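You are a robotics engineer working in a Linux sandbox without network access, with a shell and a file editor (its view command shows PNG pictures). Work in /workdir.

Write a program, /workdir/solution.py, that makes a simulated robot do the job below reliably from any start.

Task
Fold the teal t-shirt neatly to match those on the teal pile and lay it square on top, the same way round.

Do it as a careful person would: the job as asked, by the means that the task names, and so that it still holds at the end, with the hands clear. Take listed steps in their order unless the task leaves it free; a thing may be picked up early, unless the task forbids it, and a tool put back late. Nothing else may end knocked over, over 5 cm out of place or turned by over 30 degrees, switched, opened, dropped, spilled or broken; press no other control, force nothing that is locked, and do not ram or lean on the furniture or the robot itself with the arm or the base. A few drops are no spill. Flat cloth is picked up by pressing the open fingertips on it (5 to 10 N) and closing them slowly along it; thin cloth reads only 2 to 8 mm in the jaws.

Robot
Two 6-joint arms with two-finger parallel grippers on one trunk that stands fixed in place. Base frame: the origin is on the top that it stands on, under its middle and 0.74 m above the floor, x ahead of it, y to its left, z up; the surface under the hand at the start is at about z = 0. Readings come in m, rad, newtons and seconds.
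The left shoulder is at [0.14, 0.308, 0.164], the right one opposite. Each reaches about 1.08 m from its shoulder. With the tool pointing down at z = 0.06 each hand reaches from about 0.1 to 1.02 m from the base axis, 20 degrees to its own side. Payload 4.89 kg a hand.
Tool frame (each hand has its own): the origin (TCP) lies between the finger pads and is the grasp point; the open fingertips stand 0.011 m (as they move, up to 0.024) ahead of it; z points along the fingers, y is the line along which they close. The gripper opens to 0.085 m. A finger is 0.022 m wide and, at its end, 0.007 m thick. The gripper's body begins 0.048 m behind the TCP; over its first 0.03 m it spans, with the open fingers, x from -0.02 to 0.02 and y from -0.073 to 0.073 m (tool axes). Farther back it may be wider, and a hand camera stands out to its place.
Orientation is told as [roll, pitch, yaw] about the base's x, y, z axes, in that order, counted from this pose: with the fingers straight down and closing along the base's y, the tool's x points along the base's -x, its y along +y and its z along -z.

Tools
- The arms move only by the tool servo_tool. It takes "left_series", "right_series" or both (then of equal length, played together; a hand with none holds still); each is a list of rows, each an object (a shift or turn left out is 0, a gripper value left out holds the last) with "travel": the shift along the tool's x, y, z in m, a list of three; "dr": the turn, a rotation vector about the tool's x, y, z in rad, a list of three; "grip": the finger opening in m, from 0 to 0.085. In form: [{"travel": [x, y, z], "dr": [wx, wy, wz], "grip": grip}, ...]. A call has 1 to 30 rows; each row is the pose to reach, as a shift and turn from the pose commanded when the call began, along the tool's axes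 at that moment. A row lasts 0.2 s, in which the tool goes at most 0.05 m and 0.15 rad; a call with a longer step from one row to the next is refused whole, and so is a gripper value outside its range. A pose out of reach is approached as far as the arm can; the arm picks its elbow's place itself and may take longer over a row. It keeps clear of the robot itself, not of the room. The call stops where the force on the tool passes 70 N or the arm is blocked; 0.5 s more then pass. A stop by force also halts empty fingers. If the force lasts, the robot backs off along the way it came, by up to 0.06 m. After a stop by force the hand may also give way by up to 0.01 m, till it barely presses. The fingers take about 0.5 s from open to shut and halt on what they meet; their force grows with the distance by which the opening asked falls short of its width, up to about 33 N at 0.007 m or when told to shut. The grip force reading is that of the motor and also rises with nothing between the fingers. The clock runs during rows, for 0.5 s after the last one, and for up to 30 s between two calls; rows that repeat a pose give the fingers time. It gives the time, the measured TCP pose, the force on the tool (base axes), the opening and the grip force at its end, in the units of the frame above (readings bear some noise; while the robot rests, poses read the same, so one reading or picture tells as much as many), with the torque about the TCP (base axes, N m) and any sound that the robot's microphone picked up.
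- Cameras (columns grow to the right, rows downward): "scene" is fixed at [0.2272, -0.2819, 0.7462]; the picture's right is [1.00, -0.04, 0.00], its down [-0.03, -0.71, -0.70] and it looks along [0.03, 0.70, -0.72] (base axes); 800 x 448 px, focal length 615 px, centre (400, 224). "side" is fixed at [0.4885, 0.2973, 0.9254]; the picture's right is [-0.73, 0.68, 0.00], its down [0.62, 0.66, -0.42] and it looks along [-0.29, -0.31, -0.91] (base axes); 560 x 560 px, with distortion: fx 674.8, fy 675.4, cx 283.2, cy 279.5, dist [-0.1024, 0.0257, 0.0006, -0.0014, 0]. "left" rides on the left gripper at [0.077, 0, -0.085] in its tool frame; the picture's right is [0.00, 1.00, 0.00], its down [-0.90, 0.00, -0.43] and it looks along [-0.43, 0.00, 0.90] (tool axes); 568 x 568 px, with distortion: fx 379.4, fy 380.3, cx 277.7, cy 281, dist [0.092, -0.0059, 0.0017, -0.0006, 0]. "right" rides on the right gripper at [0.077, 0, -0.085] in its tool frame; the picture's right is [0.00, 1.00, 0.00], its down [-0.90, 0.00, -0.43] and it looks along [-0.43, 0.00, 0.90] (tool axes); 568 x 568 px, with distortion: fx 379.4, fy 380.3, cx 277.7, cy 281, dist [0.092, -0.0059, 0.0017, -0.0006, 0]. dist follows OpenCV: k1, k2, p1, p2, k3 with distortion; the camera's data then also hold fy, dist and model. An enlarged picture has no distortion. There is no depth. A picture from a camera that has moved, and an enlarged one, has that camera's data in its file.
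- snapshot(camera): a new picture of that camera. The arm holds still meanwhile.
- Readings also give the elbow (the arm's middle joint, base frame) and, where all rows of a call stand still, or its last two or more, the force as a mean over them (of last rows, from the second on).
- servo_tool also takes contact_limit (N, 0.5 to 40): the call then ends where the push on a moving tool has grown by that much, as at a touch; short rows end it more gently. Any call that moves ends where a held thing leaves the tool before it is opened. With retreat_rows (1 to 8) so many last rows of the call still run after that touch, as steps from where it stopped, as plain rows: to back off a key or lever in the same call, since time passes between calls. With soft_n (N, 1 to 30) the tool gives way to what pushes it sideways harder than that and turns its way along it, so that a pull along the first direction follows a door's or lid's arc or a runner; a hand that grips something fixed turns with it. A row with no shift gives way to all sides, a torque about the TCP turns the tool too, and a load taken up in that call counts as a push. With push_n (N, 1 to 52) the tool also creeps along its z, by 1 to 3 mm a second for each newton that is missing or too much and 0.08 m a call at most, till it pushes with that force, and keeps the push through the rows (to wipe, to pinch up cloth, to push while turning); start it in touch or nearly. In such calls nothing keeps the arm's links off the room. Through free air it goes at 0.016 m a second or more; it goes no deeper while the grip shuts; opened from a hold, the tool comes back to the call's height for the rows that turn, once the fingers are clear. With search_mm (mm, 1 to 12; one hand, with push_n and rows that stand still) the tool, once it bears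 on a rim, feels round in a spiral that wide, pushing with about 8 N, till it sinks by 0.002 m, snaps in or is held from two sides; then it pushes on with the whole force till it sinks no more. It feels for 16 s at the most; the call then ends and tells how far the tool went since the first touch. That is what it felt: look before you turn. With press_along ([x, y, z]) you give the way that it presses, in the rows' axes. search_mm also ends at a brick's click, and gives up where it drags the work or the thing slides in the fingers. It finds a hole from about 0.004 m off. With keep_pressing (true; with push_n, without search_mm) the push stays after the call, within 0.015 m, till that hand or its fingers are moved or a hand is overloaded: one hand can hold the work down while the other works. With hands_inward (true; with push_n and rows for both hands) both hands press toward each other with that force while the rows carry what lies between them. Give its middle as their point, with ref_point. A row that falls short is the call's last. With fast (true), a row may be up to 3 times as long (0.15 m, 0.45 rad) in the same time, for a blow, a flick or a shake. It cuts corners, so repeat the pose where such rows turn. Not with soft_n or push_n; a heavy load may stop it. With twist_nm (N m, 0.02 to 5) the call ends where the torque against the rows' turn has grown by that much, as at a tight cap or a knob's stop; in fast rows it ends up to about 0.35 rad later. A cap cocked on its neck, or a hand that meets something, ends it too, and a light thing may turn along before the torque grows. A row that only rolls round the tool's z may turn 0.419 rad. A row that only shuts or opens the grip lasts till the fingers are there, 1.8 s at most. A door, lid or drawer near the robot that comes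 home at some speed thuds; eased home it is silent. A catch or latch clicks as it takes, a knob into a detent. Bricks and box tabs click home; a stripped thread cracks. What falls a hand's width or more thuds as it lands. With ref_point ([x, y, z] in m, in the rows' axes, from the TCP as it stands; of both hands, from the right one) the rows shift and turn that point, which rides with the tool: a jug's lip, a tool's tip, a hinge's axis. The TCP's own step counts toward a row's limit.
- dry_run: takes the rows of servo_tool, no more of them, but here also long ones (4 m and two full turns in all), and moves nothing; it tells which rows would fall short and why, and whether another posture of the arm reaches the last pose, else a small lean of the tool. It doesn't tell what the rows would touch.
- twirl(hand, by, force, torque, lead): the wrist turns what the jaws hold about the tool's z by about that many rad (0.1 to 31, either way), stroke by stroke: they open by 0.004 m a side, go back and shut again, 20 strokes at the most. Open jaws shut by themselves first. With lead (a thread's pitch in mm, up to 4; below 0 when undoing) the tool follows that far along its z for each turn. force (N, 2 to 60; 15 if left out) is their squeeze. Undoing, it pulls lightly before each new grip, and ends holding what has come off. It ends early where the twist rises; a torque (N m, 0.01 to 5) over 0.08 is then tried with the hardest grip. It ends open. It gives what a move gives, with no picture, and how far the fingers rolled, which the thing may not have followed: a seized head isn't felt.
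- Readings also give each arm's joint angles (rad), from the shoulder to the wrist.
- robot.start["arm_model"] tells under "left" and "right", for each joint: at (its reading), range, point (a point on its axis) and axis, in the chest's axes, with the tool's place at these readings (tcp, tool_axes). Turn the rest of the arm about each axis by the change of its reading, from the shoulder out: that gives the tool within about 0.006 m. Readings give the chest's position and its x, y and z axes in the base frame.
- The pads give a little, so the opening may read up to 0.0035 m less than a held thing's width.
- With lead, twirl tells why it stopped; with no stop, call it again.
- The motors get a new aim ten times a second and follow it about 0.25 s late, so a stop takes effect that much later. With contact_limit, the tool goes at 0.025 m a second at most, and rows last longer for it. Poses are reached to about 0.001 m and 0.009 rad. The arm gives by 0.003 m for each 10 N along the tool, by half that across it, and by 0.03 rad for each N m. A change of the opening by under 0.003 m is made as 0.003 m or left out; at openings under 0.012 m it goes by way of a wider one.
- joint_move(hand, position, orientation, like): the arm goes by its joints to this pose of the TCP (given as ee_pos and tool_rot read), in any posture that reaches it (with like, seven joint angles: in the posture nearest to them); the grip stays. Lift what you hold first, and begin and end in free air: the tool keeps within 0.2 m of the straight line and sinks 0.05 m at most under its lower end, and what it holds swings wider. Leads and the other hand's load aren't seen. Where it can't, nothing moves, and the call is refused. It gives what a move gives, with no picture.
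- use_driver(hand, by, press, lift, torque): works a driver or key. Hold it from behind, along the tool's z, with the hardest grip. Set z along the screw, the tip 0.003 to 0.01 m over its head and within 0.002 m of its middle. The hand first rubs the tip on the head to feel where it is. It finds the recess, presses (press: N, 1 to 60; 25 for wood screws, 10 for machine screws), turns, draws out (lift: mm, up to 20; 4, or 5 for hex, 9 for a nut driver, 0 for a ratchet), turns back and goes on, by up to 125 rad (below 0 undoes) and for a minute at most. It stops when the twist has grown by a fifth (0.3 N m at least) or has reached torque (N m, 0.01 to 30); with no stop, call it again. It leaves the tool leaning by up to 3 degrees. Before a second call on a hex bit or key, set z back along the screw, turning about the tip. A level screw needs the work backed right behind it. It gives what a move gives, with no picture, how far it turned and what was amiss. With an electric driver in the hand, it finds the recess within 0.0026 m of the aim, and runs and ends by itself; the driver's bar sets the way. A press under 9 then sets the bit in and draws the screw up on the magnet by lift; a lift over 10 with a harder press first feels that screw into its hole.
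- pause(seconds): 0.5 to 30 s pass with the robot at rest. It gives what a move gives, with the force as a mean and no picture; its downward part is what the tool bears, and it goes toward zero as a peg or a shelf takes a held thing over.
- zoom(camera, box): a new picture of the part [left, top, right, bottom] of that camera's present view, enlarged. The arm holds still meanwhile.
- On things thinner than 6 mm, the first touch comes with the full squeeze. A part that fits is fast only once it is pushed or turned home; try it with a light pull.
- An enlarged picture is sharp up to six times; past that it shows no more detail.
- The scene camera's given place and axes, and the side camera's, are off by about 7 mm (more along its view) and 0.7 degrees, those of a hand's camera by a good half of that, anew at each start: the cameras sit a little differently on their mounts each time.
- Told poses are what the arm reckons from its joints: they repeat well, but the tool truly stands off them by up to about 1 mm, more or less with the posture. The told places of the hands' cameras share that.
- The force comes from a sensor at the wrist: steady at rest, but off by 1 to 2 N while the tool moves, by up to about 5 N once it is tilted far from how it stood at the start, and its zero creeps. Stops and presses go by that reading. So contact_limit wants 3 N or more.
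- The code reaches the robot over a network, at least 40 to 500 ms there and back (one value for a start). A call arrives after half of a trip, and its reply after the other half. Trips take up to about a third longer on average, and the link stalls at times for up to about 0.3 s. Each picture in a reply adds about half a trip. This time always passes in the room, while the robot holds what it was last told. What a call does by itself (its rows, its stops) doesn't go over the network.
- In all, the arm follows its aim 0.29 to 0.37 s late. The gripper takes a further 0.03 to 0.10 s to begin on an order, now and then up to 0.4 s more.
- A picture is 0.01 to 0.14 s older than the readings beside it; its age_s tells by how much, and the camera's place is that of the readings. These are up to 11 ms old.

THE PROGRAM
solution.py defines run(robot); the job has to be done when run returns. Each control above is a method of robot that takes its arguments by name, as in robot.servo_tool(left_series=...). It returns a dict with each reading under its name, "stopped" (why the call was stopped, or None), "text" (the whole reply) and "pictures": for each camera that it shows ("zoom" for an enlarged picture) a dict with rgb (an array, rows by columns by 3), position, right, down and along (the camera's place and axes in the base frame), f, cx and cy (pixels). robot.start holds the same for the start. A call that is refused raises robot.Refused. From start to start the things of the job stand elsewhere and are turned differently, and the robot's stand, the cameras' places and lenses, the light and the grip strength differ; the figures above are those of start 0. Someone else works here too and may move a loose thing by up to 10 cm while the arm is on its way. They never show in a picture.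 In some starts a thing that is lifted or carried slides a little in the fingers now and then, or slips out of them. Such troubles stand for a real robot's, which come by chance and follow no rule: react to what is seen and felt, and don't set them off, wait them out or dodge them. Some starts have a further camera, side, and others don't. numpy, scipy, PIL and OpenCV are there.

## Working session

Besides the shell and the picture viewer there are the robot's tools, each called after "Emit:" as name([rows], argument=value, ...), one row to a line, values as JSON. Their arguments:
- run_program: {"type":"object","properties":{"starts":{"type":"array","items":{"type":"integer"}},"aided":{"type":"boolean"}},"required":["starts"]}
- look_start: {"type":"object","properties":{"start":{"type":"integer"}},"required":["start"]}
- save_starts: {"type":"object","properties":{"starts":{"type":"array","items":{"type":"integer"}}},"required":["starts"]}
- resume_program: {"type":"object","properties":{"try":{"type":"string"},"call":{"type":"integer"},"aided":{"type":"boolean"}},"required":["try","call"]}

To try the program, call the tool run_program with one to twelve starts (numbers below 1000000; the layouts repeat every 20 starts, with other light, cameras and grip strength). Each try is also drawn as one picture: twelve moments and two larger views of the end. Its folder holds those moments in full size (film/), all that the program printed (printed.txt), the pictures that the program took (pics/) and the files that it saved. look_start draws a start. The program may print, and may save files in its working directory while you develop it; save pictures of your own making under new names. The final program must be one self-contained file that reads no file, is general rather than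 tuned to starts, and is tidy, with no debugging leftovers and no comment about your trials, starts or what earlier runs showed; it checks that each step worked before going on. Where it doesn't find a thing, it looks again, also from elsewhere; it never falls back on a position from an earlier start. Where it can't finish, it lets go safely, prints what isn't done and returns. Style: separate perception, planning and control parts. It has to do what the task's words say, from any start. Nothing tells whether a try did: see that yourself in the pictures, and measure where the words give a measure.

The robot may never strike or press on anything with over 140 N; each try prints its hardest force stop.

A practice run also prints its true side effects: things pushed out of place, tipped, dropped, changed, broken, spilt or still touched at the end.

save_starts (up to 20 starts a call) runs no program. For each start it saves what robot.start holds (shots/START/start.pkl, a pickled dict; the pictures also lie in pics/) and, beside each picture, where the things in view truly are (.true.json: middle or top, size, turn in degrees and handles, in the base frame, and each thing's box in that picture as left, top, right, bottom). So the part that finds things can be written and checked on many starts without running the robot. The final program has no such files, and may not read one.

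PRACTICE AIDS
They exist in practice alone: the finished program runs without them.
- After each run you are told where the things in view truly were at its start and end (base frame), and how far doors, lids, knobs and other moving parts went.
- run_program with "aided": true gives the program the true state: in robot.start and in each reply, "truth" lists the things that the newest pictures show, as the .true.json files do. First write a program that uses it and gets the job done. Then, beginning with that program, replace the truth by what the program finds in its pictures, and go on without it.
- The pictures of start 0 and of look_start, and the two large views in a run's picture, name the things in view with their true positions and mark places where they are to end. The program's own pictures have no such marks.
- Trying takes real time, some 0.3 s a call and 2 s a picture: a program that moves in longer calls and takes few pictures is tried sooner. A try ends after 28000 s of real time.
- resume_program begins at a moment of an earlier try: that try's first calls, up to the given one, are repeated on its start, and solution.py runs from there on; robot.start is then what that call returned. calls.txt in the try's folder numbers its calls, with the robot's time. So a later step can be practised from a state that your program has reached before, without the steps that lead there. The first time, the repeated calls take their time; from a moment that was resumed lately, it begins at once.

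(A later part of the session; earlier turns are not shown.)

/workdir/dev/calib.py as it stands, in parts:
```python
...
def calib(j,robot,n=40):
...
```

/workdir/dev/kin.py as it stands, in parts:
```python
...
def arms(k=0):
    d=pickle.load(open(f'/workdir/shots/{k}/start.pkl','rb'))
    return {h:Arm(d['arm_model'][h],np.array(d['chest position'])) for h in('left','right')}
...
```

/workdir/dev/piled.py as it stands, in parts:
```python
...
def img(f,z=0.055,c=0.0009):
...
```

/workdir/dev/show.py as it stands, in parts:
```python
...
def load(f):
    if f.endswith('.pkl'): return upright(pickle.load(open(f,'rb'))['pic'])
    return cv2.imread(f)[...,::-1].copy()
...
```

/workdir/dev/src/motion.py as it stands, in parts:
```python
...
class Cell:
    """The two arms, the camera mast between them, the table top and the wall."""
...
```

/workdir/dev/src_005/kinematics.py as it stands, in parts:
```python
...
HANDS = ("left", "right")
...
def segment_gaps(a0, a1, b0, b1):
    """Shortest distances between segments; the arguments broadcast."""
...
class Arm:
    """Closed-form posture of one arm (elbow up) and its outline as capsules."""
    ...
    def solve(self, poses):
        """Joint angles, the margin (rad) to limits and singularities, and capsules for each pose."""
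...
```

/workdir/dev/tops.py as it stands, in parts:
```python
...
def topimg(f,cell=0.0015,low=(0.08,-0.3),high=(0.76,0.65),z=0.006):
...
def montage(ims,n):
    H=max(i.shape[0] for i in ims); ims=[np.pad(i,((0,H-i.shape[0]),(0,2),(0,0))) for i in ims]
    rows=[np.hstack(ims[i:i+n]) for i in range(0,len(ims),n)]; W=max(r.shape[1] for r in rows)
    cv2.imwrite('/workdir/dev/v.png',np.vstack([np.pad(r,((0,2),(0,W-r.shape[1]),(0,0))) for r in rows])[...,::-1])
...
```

View /workdir/dev/v.png

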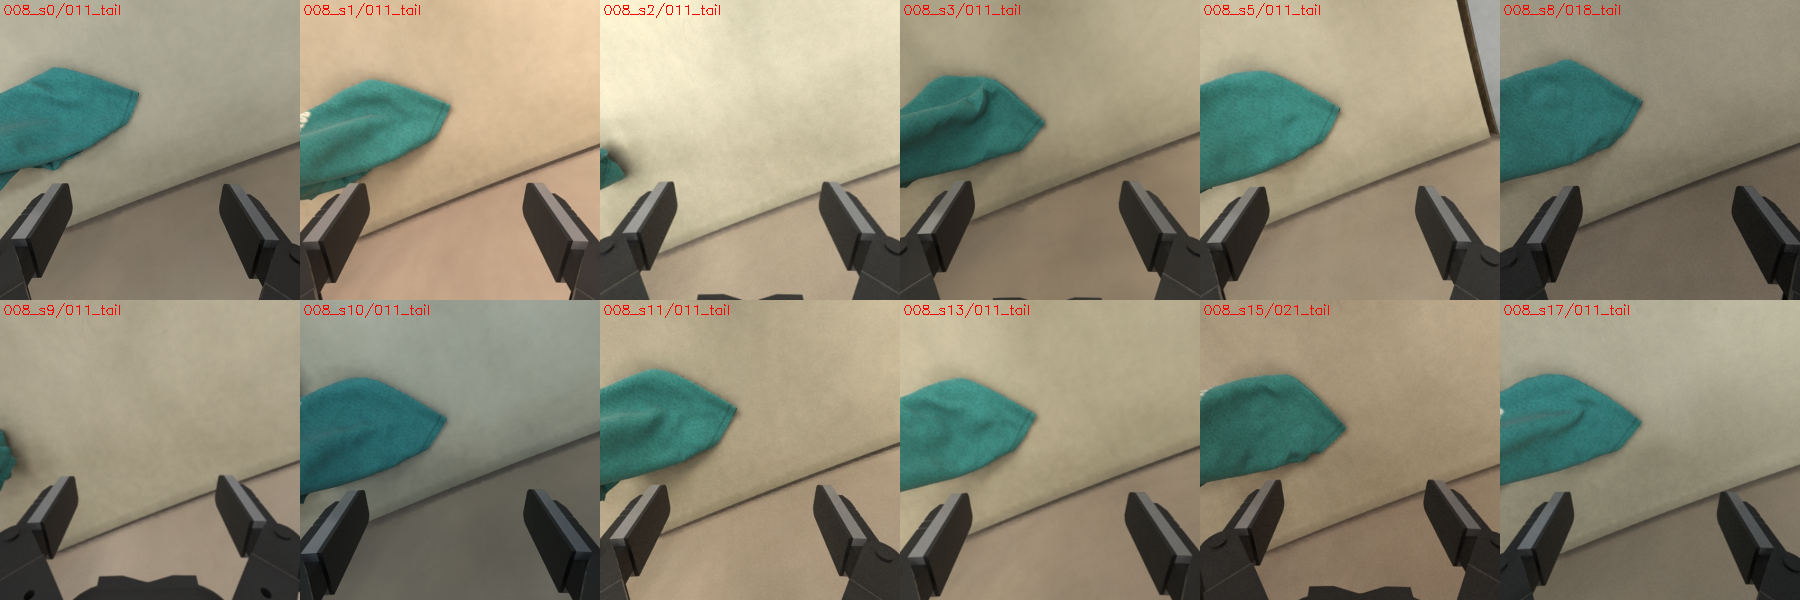

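```bash
cd /workdir; for k in 0 1 3 5 8 10 11 13 15 17; do echo "$k $(grep -A3 -m1 '# box 1' runs/008_start$k/log.txt | grep -E 'side|crease|unpleat' | tr '\n' ' ')"; done; cat > /tmp/t.py <<'E'
import sys; sys.path[:0]=['/workdir/dev']
from tops import *
montage([topimg(f,0.0016,(0.1,-0.2),(0.7,0.5)) for f in sys.argv[2:]],int(sys.argv[1]))
E
cp /tmp/t.py dev/tops2.py; python dev/tops2.py 4 $(for k in 0 1 3 5 8 10 11 13 15 17; do ls runs/008_start$k/*_shirt1.pkl | head -1; done)
```

```text
0   # side 1 False [0.507, 0.613, 0.645, 0.968, 0.371] [29 snaps] 2s aside {centre: [0.443,0.131,0.009],top_z: 0.047,own_corners: [[0.347,0.37,0.002],[0.574,0.345,0.007],[0.428,0.008,0.026],[0.223,0.059,0.001]],lies_open: 0.62,neck: [0.442,-0.004,0.002]} 
1   # side 1 True [0.68, 0.891, 0.789, 0.958, 0.371] crease [ 0.006 -0.004  0.021 -0.038  0.058] 
3   # side 1 False [0.545, 0.541, 0.688, 0.972, 0.363] [29 snaps] 1s aside {centre: [0.389,0.124,0.007],top_z: 0.038,own_corners: [[0.301,0.37,0.002],[0.496,0.339,0.008],[0.367,-0.011,0.022],[0.204,0.056,0.001]],lies_open: 0.63,neck: [0.369,-0.044,0.002]} 
5   # side 1 True [0.737, 0.899, 0.86, 0.97, 0.337] crease [ 0.003  0.024 -0.011 -0.004  0.012]   # unpleat [0.028, -0.026] width 0.218 
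8   # side 1 False [0.512, 0.905, 0.548, 0.971, 0.371] [36 snaps] 2s aside {centre: [0.471,0.112,0.007],top_z: 0.041,own_corners: [[0.356,0.346,0.002],[0.564,0.346,0.005],[0.458,-0.013,0.017],[0.279,0.03,0.001]],lies_open: 0.69,neck: [0.482,-0.083,0.002]} 
10   # side 1 False [0.63, 0.877, 0.475, 0.967, 0.382] [29 snaps] 1s aside {centre: [0.422,0.194,0.007],top_z: 0.042,own_corners: [[0.308,0.437,0.002],[0.519,0.41,0.008],[0.431,0.069,0.009],[0.247,0.113,0.001]],lies_open: 0.71,neck: [0.416,-0.004,0.012]} 
11   # side 1 True [0.698, 0.934, 0.882, 0.966, 0.334] crease [ 0.004 -0.008 -0.007 -0.024  0.033]   # unpleat [0.011, -0.025] width 0.205 
13   # side 1 True [0.7, 0.917, 0.755, 0.975, 0.381] crease [ 0.002  0.011 -0.012 -0.011  0.026]   # unpleat [0.027, 0.009] width 0.213 
15   # side -1 False [0.471, 0.768, 0.233, 0.887, 0.296] [39 snaps] 1s aside {centre: [0.458,0.118,0.007],top_z: 0.033,own_corners: [[0.364,0.363,0.002],[0.571,0.334,0.007],[0.425,-0.007,0.022],[0.277,0.1,0.001]],lies_open: 0.66,neck: [0.433,-0.068,0.002]} 
17   # side 1 False [0.674, 0.849, 0.788, 0.97, 0.299] [29 snaps] 2s aside {centre: [0.46,0.142,0.005],top_z: 0.032,own_corners: [[0.372,0.398,0.002],[0.561,0.35,0.006],[0.434,0.006,0.017],[0.274,0.103,0.001]],lies_open: 0.69,neck: [0.429,-0.07,0.012]} 
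```

View /workdir/dev/v.png

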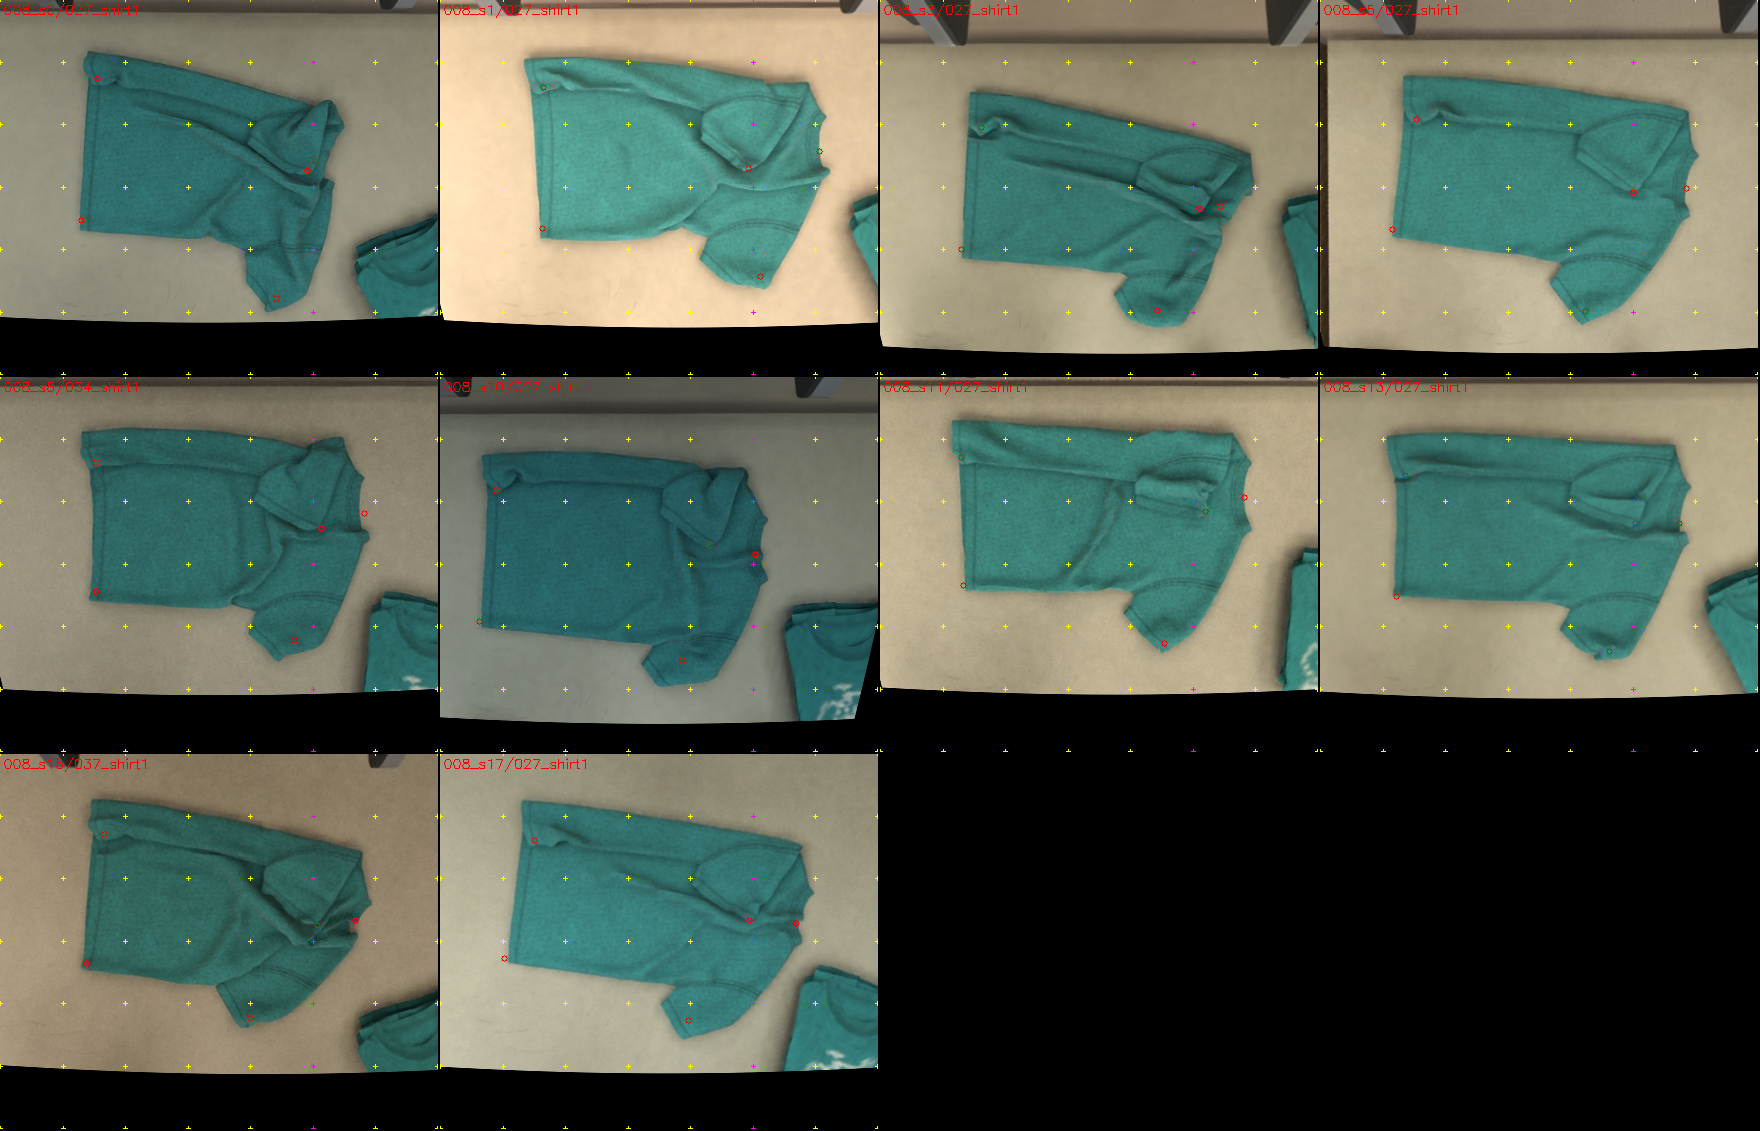

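```bash
cd /workdir; python - <<'E'
import sys,glob; sys.path[:0]=['/workdir/dev']
from tops import *
import piled,show
ims=[]
for k in (5,11,13):
    for t in ('shirt2','shirt3'): ims.append(topimg(sorted(glob.glob(f'runs/008_start{k}/*_{t}.pkl'))[0],0.0011,(0.28,-0.14),(0.68,0.42) if t=='shirt2' else (0.68,0.2)))
for k in (11,13): ims.append(piled.img(glob.glob(f'runs/008_start{k}/*_piled.pkl')[0]))
for k in (2,9,8,0):
    f=sorted(glob.glob(f'runs/008_start{k}/*_near.pkl'))[0]; im=cv2.resize(show.load(f),(380,380)); cv2.putText(im,f[5:],(3,14),0,0.45,(255,0,0),1); ims.append(im)
montage(ims,4)
E
grep -B6 -A1 -m1 'out of reach' runs/008_start5/log.txt | cut -c1-260; grep -E 'o0.00' runs/008_start{11,13}/log.txt | grep -A5 -E 'n11' | tail -0; for k in 11 13; do tail -12 runs/008_start$k/log.txt | grep servo | cut -c1-170; done
python - <<'E'
import pickle,glob,numpy as np,collections
R=[r for f in glob.glob('/workdir/runs/008_start*/calib.pk') for r in pickle.load(open(f,'rb'))]
print(len(R)); print(collections.Counter([__import__('re').sub(r'[-0-9.]+','#',r[2])[:230] for r in R]).most_common(5))
E
```

```text
  # mismatch left 0.0
[48 snaps] 10s near {centre: [0.446,0.028,0.011],top_z: 0.041,own_corners: [[0.379,-0.042,0.018],[0.483,-0.078,0.006],[0.406,-0.012,0.008],[0.471,0.024,0.022]],lies_open: 0.27,neck: [0.416,-0.093,0.002]}
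  # mismatch right 0.0
[49 servo] 80s n11 sim 3.9 t=119.9 l [0.365,-0.041,0.034] [0.1,-0.2,-0.0] F[-0.2,-2.6,10.6] o0.0075 r [0.517,-0.042,0.032] [0.1,0.2,-0.0] F[-2.5,-3.3,11.9] o0.0075
[50 servo] 44s n4 sim 1.7 t=121.6 l [0.364,-0.014,0.074] [0.0,-0.2,-0.0] F[0.0,0.1,-0.1] o0.0068 r [0.516,-0.017,0.074] [-0.0,0.2,-0.0] F[-1.3,-0.5,0.4] o0.0071
[51 servo] 111s n21 sim 4.9 t=126.5 l [0.252,-0.32,0.25] [-0.7,-0.1,-1.7] F[5.7,-0.6,1.3] o0.0065 r [0.23,-0.474,0.25] [-0.7,0.4,-1.7] F[-3.5,3.3,2.7] o0.0068
     !! left hand out of reach, approached as far as the arm can: row 20 (row 20: the arm would meet the other arm; short by 0.008 m and 0.0 rad)
  # SETBACK left hand fell short
[49 servo] 72s n11 sim 3.9 t=111.6 l [0.432,-0.043,0.032] [0.1,-0.3,0.0] F[1.4,-2.9,8.2] o0.0053 r [0.583,-0.039,0.032] [0.1,0.1,0.0] F[-0.3,-2.3,8.5] o0.0072
[50 servo] 40s n4 sim 1.6 t=113.2 l [0.43,-0.017,0.075] [0.0,-0.3,0.0] F[0.7,-0.3,0.2] o0.0053 r [0.581,-0.013,0.074] [-0.0,0.0,0.0] F[0.1,0.8,-0.2] o0.0061
[51 servo] 89s n21 sim 5.0 t=118.2 l [0.22,-0.146,0.254] [-0.4,-0.2,-1.8] F[1.0,0.6,0.7] o0.0049 r [0.192,-0.296,0.256] [-0.4,0.2,-1.8] F[0.2,1.2,0.0] o0.0061
[52 servo] 51s n10 sim 2.9 t=121.1 l [0.391,-0.184,0.075] [-0.5,-0.0,-1.8] F[-0.5,-0.7,3.6] o0.0049 r [0.362,-0.337,0.078] [-0.5,0.6,-1.8] F[-0.2,1.3,4.6] o0.0061
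[53 servo] 33s n7 sim 2.2 t=123.3 l [0.433,-0.191,0.132] [-0.0,-0.0,-1.8] F[0.4,-0.7,0.0] o0.0399 r [0.403,-0.346,0.135] [-0.0,0.6,-1.8] F[1.2,1.5,0.9] o0.0399
[54 servo] 11s n7 sim 2.4 t=125.7 l [0.54,0.026,0.415] [-0.0,0.1,0.0] F[0.1,-0.5,0.3] o0.0847 r [0.349,-0.258,0.412] [-0.0,0.2,-0.4] F[0.6,-1.0,-0.2] o0.0851
[49 servo] 77s n11 sim 3.2 t=101.2 l [0.417,-0.025,0.033] [0.1,-0.2,-0.0] F[0.3,-3.1,10.2] o0.0084 r [0.569,-0.03,0.032] [0.1,0.2,-0.0] F[0.0,-4.4,15.4] o0.0071
[50 servo] 42s n4 sim 1.6 t=102.8 l [0.414,0.002,0.074] [0.0,-0.2,-0.0] F[1.9,-0.5,-0.3] o0.0076 r [0.57,-0.005,0.072] [-0.0,0.1,-0.0] F[-2.4,0.0,-0.6] o0.0069
[51 servo] 92s n21 sim 5.0 t=107.8 l [0.162,-0.198,0.257] [-0.4,-0.1,-1.2] F[0.7,0.2,-0.3] o0.0076 r [0.219,-0.346,0.258] [-0.4,0.4,-1.2] F[1.0,1.1,-2.8] o0.0069
[52 servo] 57s n10 sim 2.8 t=110.6 l [0.328,-0.132,0.075] [-0.5,0.0,-1.2] F[-0.6,-2.0,5.4] o0.0076 r [0.386,-0.282,0.075] [-0.5,0.5,-1.2] F[-0.2,0.8,0.3] o0.0071
[53 servo] 35s n7 sim 2.2 t=112.8 l [0.368,-0.116,0.13] [-0.0,0.0,-1.2] F[-0.5,0.1,-0.4] o0.0405 r [0.426,-0.267,0.132] [-0.0,0.5,-1.2] F[-0.3,0.1,-1.8] o0.0405
[54 servo] 4s n6 sim 2.0 t=114.8 l [0.554,0.032,0.407] [0.0,0.2,0.0] F[-0.1,0.4,0.2] o0.0853 r [0.334,-0.211,0.408] [-0.0,0.2,0.3] F[0.6,0.1,-1.2] o0.0848
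360
[('every row is in reach', 192), ('right hand would fall short: row # (row #: the arm would meet the other arm; short by # m and # rad; another posture of the arm reaches the last pose)', 76), ('left hand would fall short: row # (row #: the arm would meet the other arm; short by # m and # rad; another posture of the arm reaches the last pose)\nright hand would fall short: row # (row #: the arm would meet the other arm; sho', 25), ('left hand would fall short: row # (row #: the arm would meet the other arm; short by # m and # rad; another posture of the arm reaches the last pose)', 24), ('left hand would fall short: row # (row #: the arm would meet the other arm; short by # m and # rad; no clear posture reaches the last pose from here; it does with the tool turned by [#, #, #] rad about the base axes)', 20)]
```

View /workdir/dev/v.png

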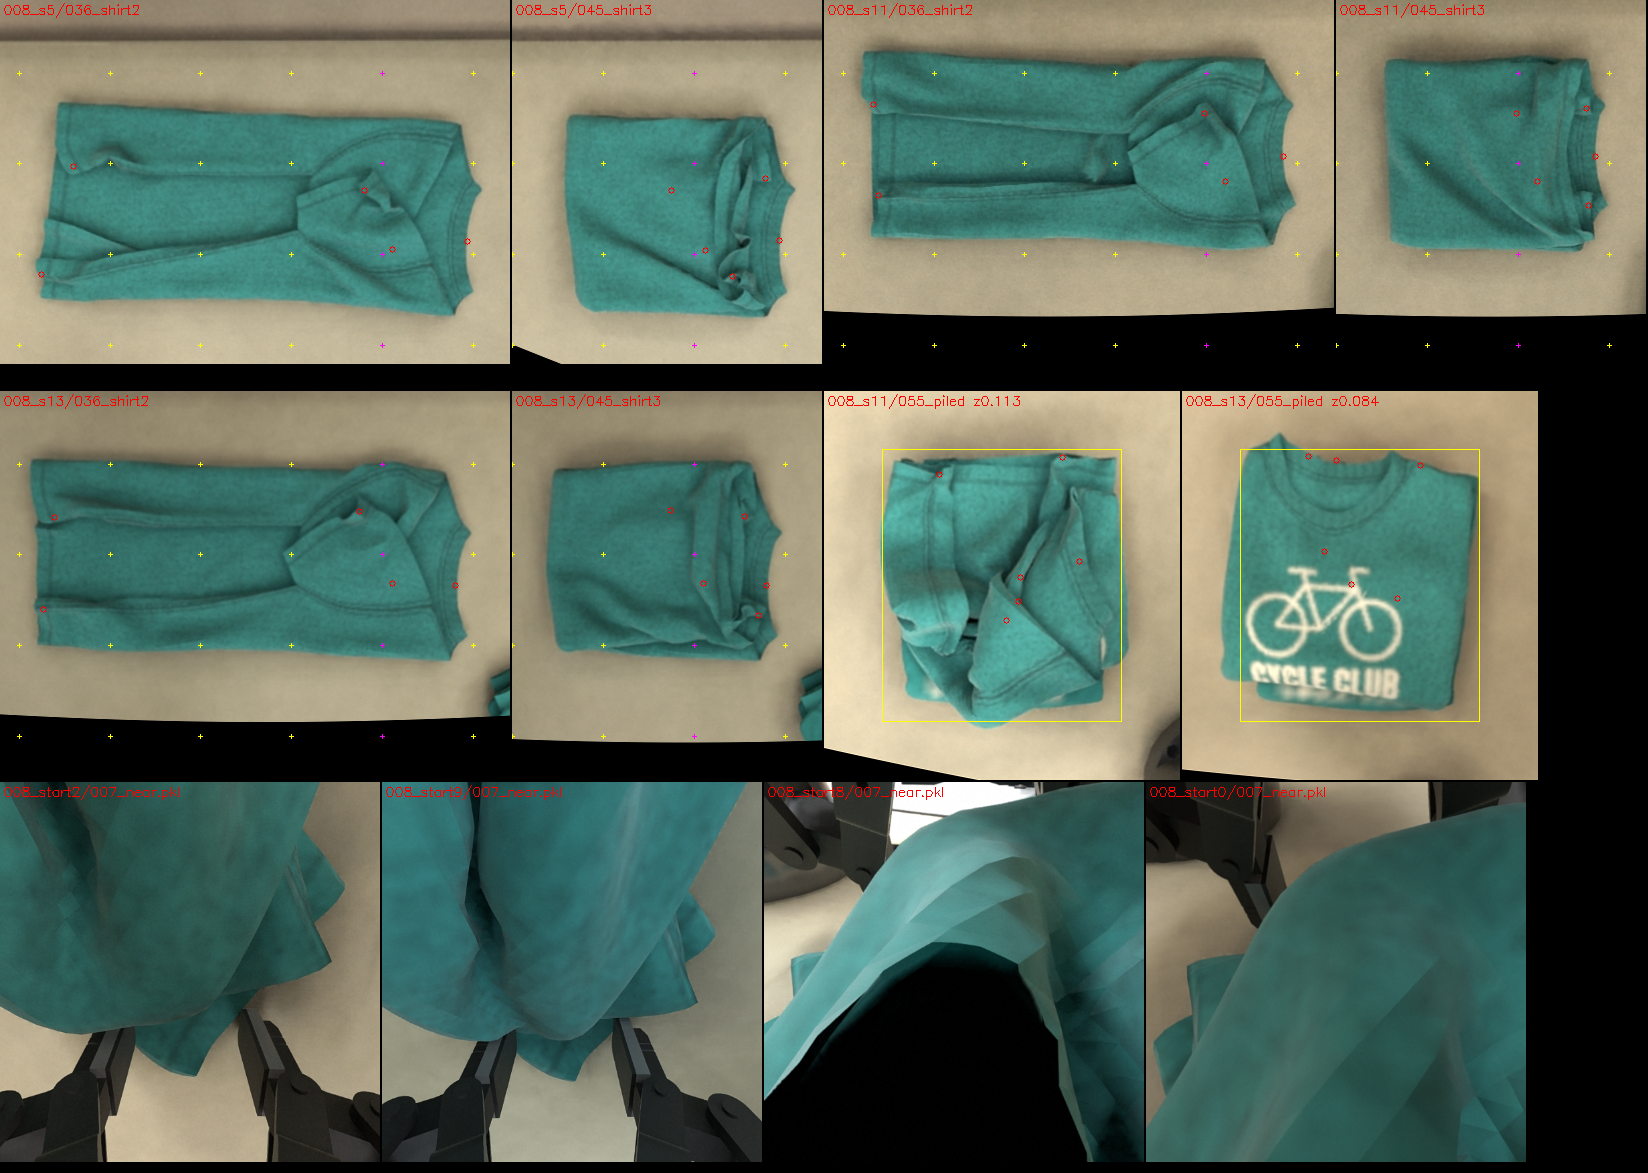

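```bash
cd /workdir
cat > dev/fitcal.py <<'E'
import sys,pickle,glob,re; sys.path[:0]=['/workdir/dev/src']
from motion import *
import collections
R=[r for f in sorted(glob.glob('/workdir/runs/*/calib.pk')) for r in pickle.load(open(f,'rb'))]
st=pickle.load(open('/workdir/shots/0/start.pkl','rb')); cell=Cell(st,2.0)
G=[];Yb=[]
for P,g,t in R:
    ok=t.startswith('every'); 
    if not ok and ('other arm' not in t or 'row 1' in t): continue
    a,b=(cell.arms[h].solve(P[h])[2][:,0] for h in HANDS)
    G.append(segment_gaps(a[0][:,None],a[1][:,None],b[0][None],b[1][None])-Arm.RADII[:,None]-Arm.RADII); Yb.append(ok)
G=np.array(G);Yb=np.array(Yb); G[:,:4,:4]=1; print(len(G),Yb.mean())
if __name__=='__main__':
    pair=collections.defaultdict(list)
    for g,y in zip(G,Yb):
        i,j=np.unravel_index(g.argmin(),g.shape); pair[tuple(sorted((int(i),int(j))))].append((round(g.min()*1000),y))
    for k,v in sorted(pair.items()): print(k,'ok',sorted(int(a) for a,y in v if y)[:9],'n%d'%sum(y for a,y in v),' bad',sorted(int(a) for a,y in v if not y)[-9:],'n%d'%sum(not y for a,y in v))
E
python dev/fitcal.py; python - <<'E'
import sys,pickle; sys.path[:0]=['/workdir/dev/src']
from motion import *
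st=pickle.load(open('/workdir/shots/0/start.pkl','rb')); cell=Cell(st,2.0)
P={'left':np.array([[0.252,-0.32,0.25,-0.7,-0.1,-1.64,0]]),'right':np.array([[0.23,-0.474,0.25,-0.7,0.4,-1.64,0]])}
a,b=(cell.arms[h].solve(P[h])[2][:,0] for h in HANDS)
g=segment_gaps(a[0][:,None],a[1][:,None],b[0][None],b[1][None])-Arm.RADII[:,None]-Arm.RADII
for i in np.argsort(g.ravel())[:6]: print(np.unravel_index(i,g.shape),round(g.ravel()[i],3))
E
```

```text
360 0.5333333333333333
(0, 8) ok [44] n1  bad [] n0
(1, 6) ok [30, 33] n2  bad [-3, 6, 11, 14, 15, 38] n6
(1, 7) ok [31, 33] n2  bad [-4, -3, 4, 4, 5, 10, 15, 16, 24] n9
(1, 8) ok [17, 29, 29, 32, 36, 43, 44] n7  bad [18, 19, 21, 21, 21, 28, 30, 40, 43] n31
(1, 9) ok [43] n1  bad [] n0
(1, 10) ok [] n0  bad [8, 11] n2
(2, 6) ok [-4, -3, -2, 4, 4, 8, 10, 11, 11] n32  bad [6, 7, 7, 7, 7, 10, 10, 11, 13] n31
(2, 8) ok [] n0  bad [2] n1
(2, 9) ok [8, 9, 10, 15, 20, 21, 22, 23, 23] n17  bad [14, 14, 18, 20, 20, 20, 23, 25, 27] n24
(2, 10) ok [11, 30, 41, 45] n4  bad [1, 3, 6, 10, 12, 17, 20, 21] n8
(4, 7) ok [-2, 4, 15, 23] n4  bad [-1, 0, 3, 3] n4
(5, 6) ok [16, 20] n2  bad [-1, -1, 1, 2, 23] n5
(5, 7) ok [] n0  bad [1] n1
(6, 7) ok [-14, -13, -12, -10, -9, -6, -5, -3, 1] n28  bad [-2, -2, -1, -1, 0, 0, 1, 5, 7] n28
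(6, 10) ok [-9, -4, -2, -2, 2, 2, 3, 6, 8] n17  bad [-20, -11, 6] n3
(7, 7) ok [-19] n1  bad [-20] n1
(7, 8) ok [-20, -7] n2  bad [] n0
(7, 10) ok [-12, -10, -8, 4, 6, 9, 20, 21, 28] n9  bad [-14, -9, -8, -3] n4
(8, 10) ok [-12, -6, -6, -1, 1, 7, 9, 12, 13] n18  bad [2] n1
(9, 10) ok [1, 8, 26] n3  bad [] n0
(10, 10) ok [-18, -17, -10, -7, -7, -4, -1, 0, 1] n42  bad [-11, -9, -4, 3, 6, 8, 11, 18, 20] n9
(np.int64(10), np.int64(10)) 0.028
(np.int64(9), np.int64(2)) 0.042
(np.int64(9), np.int64(1)) 0.047
(np.int64(7), np.int64(10)) 0.051
(np.int64(8), np.int64(10)) 0.071
(np.int64(8), np.int64(2)) 0.072
```

```bash
cd /workdir; wc -l dev/src/*.py; ls dev runs | head -100
```

```text
  184 dev/src/job.py
   97 dev/src/kinematics.py
  235 dev/src/motion.py
  102 dev/src/moves.py
  294 dev/src/planner.py
  260 dev/src/shapes.py
   88 dev/src/vision.py
 1260 total
dev:
__pycache__
allfake.sh
calib.py
common.py
dbg.py
exp3.py
exp4.py
exp5.py
exp6.py
expv.py
fake.py
fitcal.py
kin.py
lib0.py
lib1.py
m0.png
m1.png
m2.png
m3.png
mont.py
ov.py
piled.py
show.py
spy.py
src
src_005
t1.py
t2.py
tf.py
tops.py
tops2.py
tv.py
v.png

runs:
002_start0
003_start15
003_start2
003_start4
004_start0
004_start10
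004_start14
004_start15
004_start18
004_start2
004_start3
004_start4
004_start5
004_start6
004_start7
004_start9
005_start0
005_start1
005_start12
005_start15
005_start16
005_start18
005_start2
005_start3
005_start4
005_start6
005_start7
005_start9
006_start0
007_start18
008_start0
008_start1
008_start10
008_start11
008_start13
008_start15
008_start17
008_start2
008_start3
008_start5
008_start8
008_start9
```

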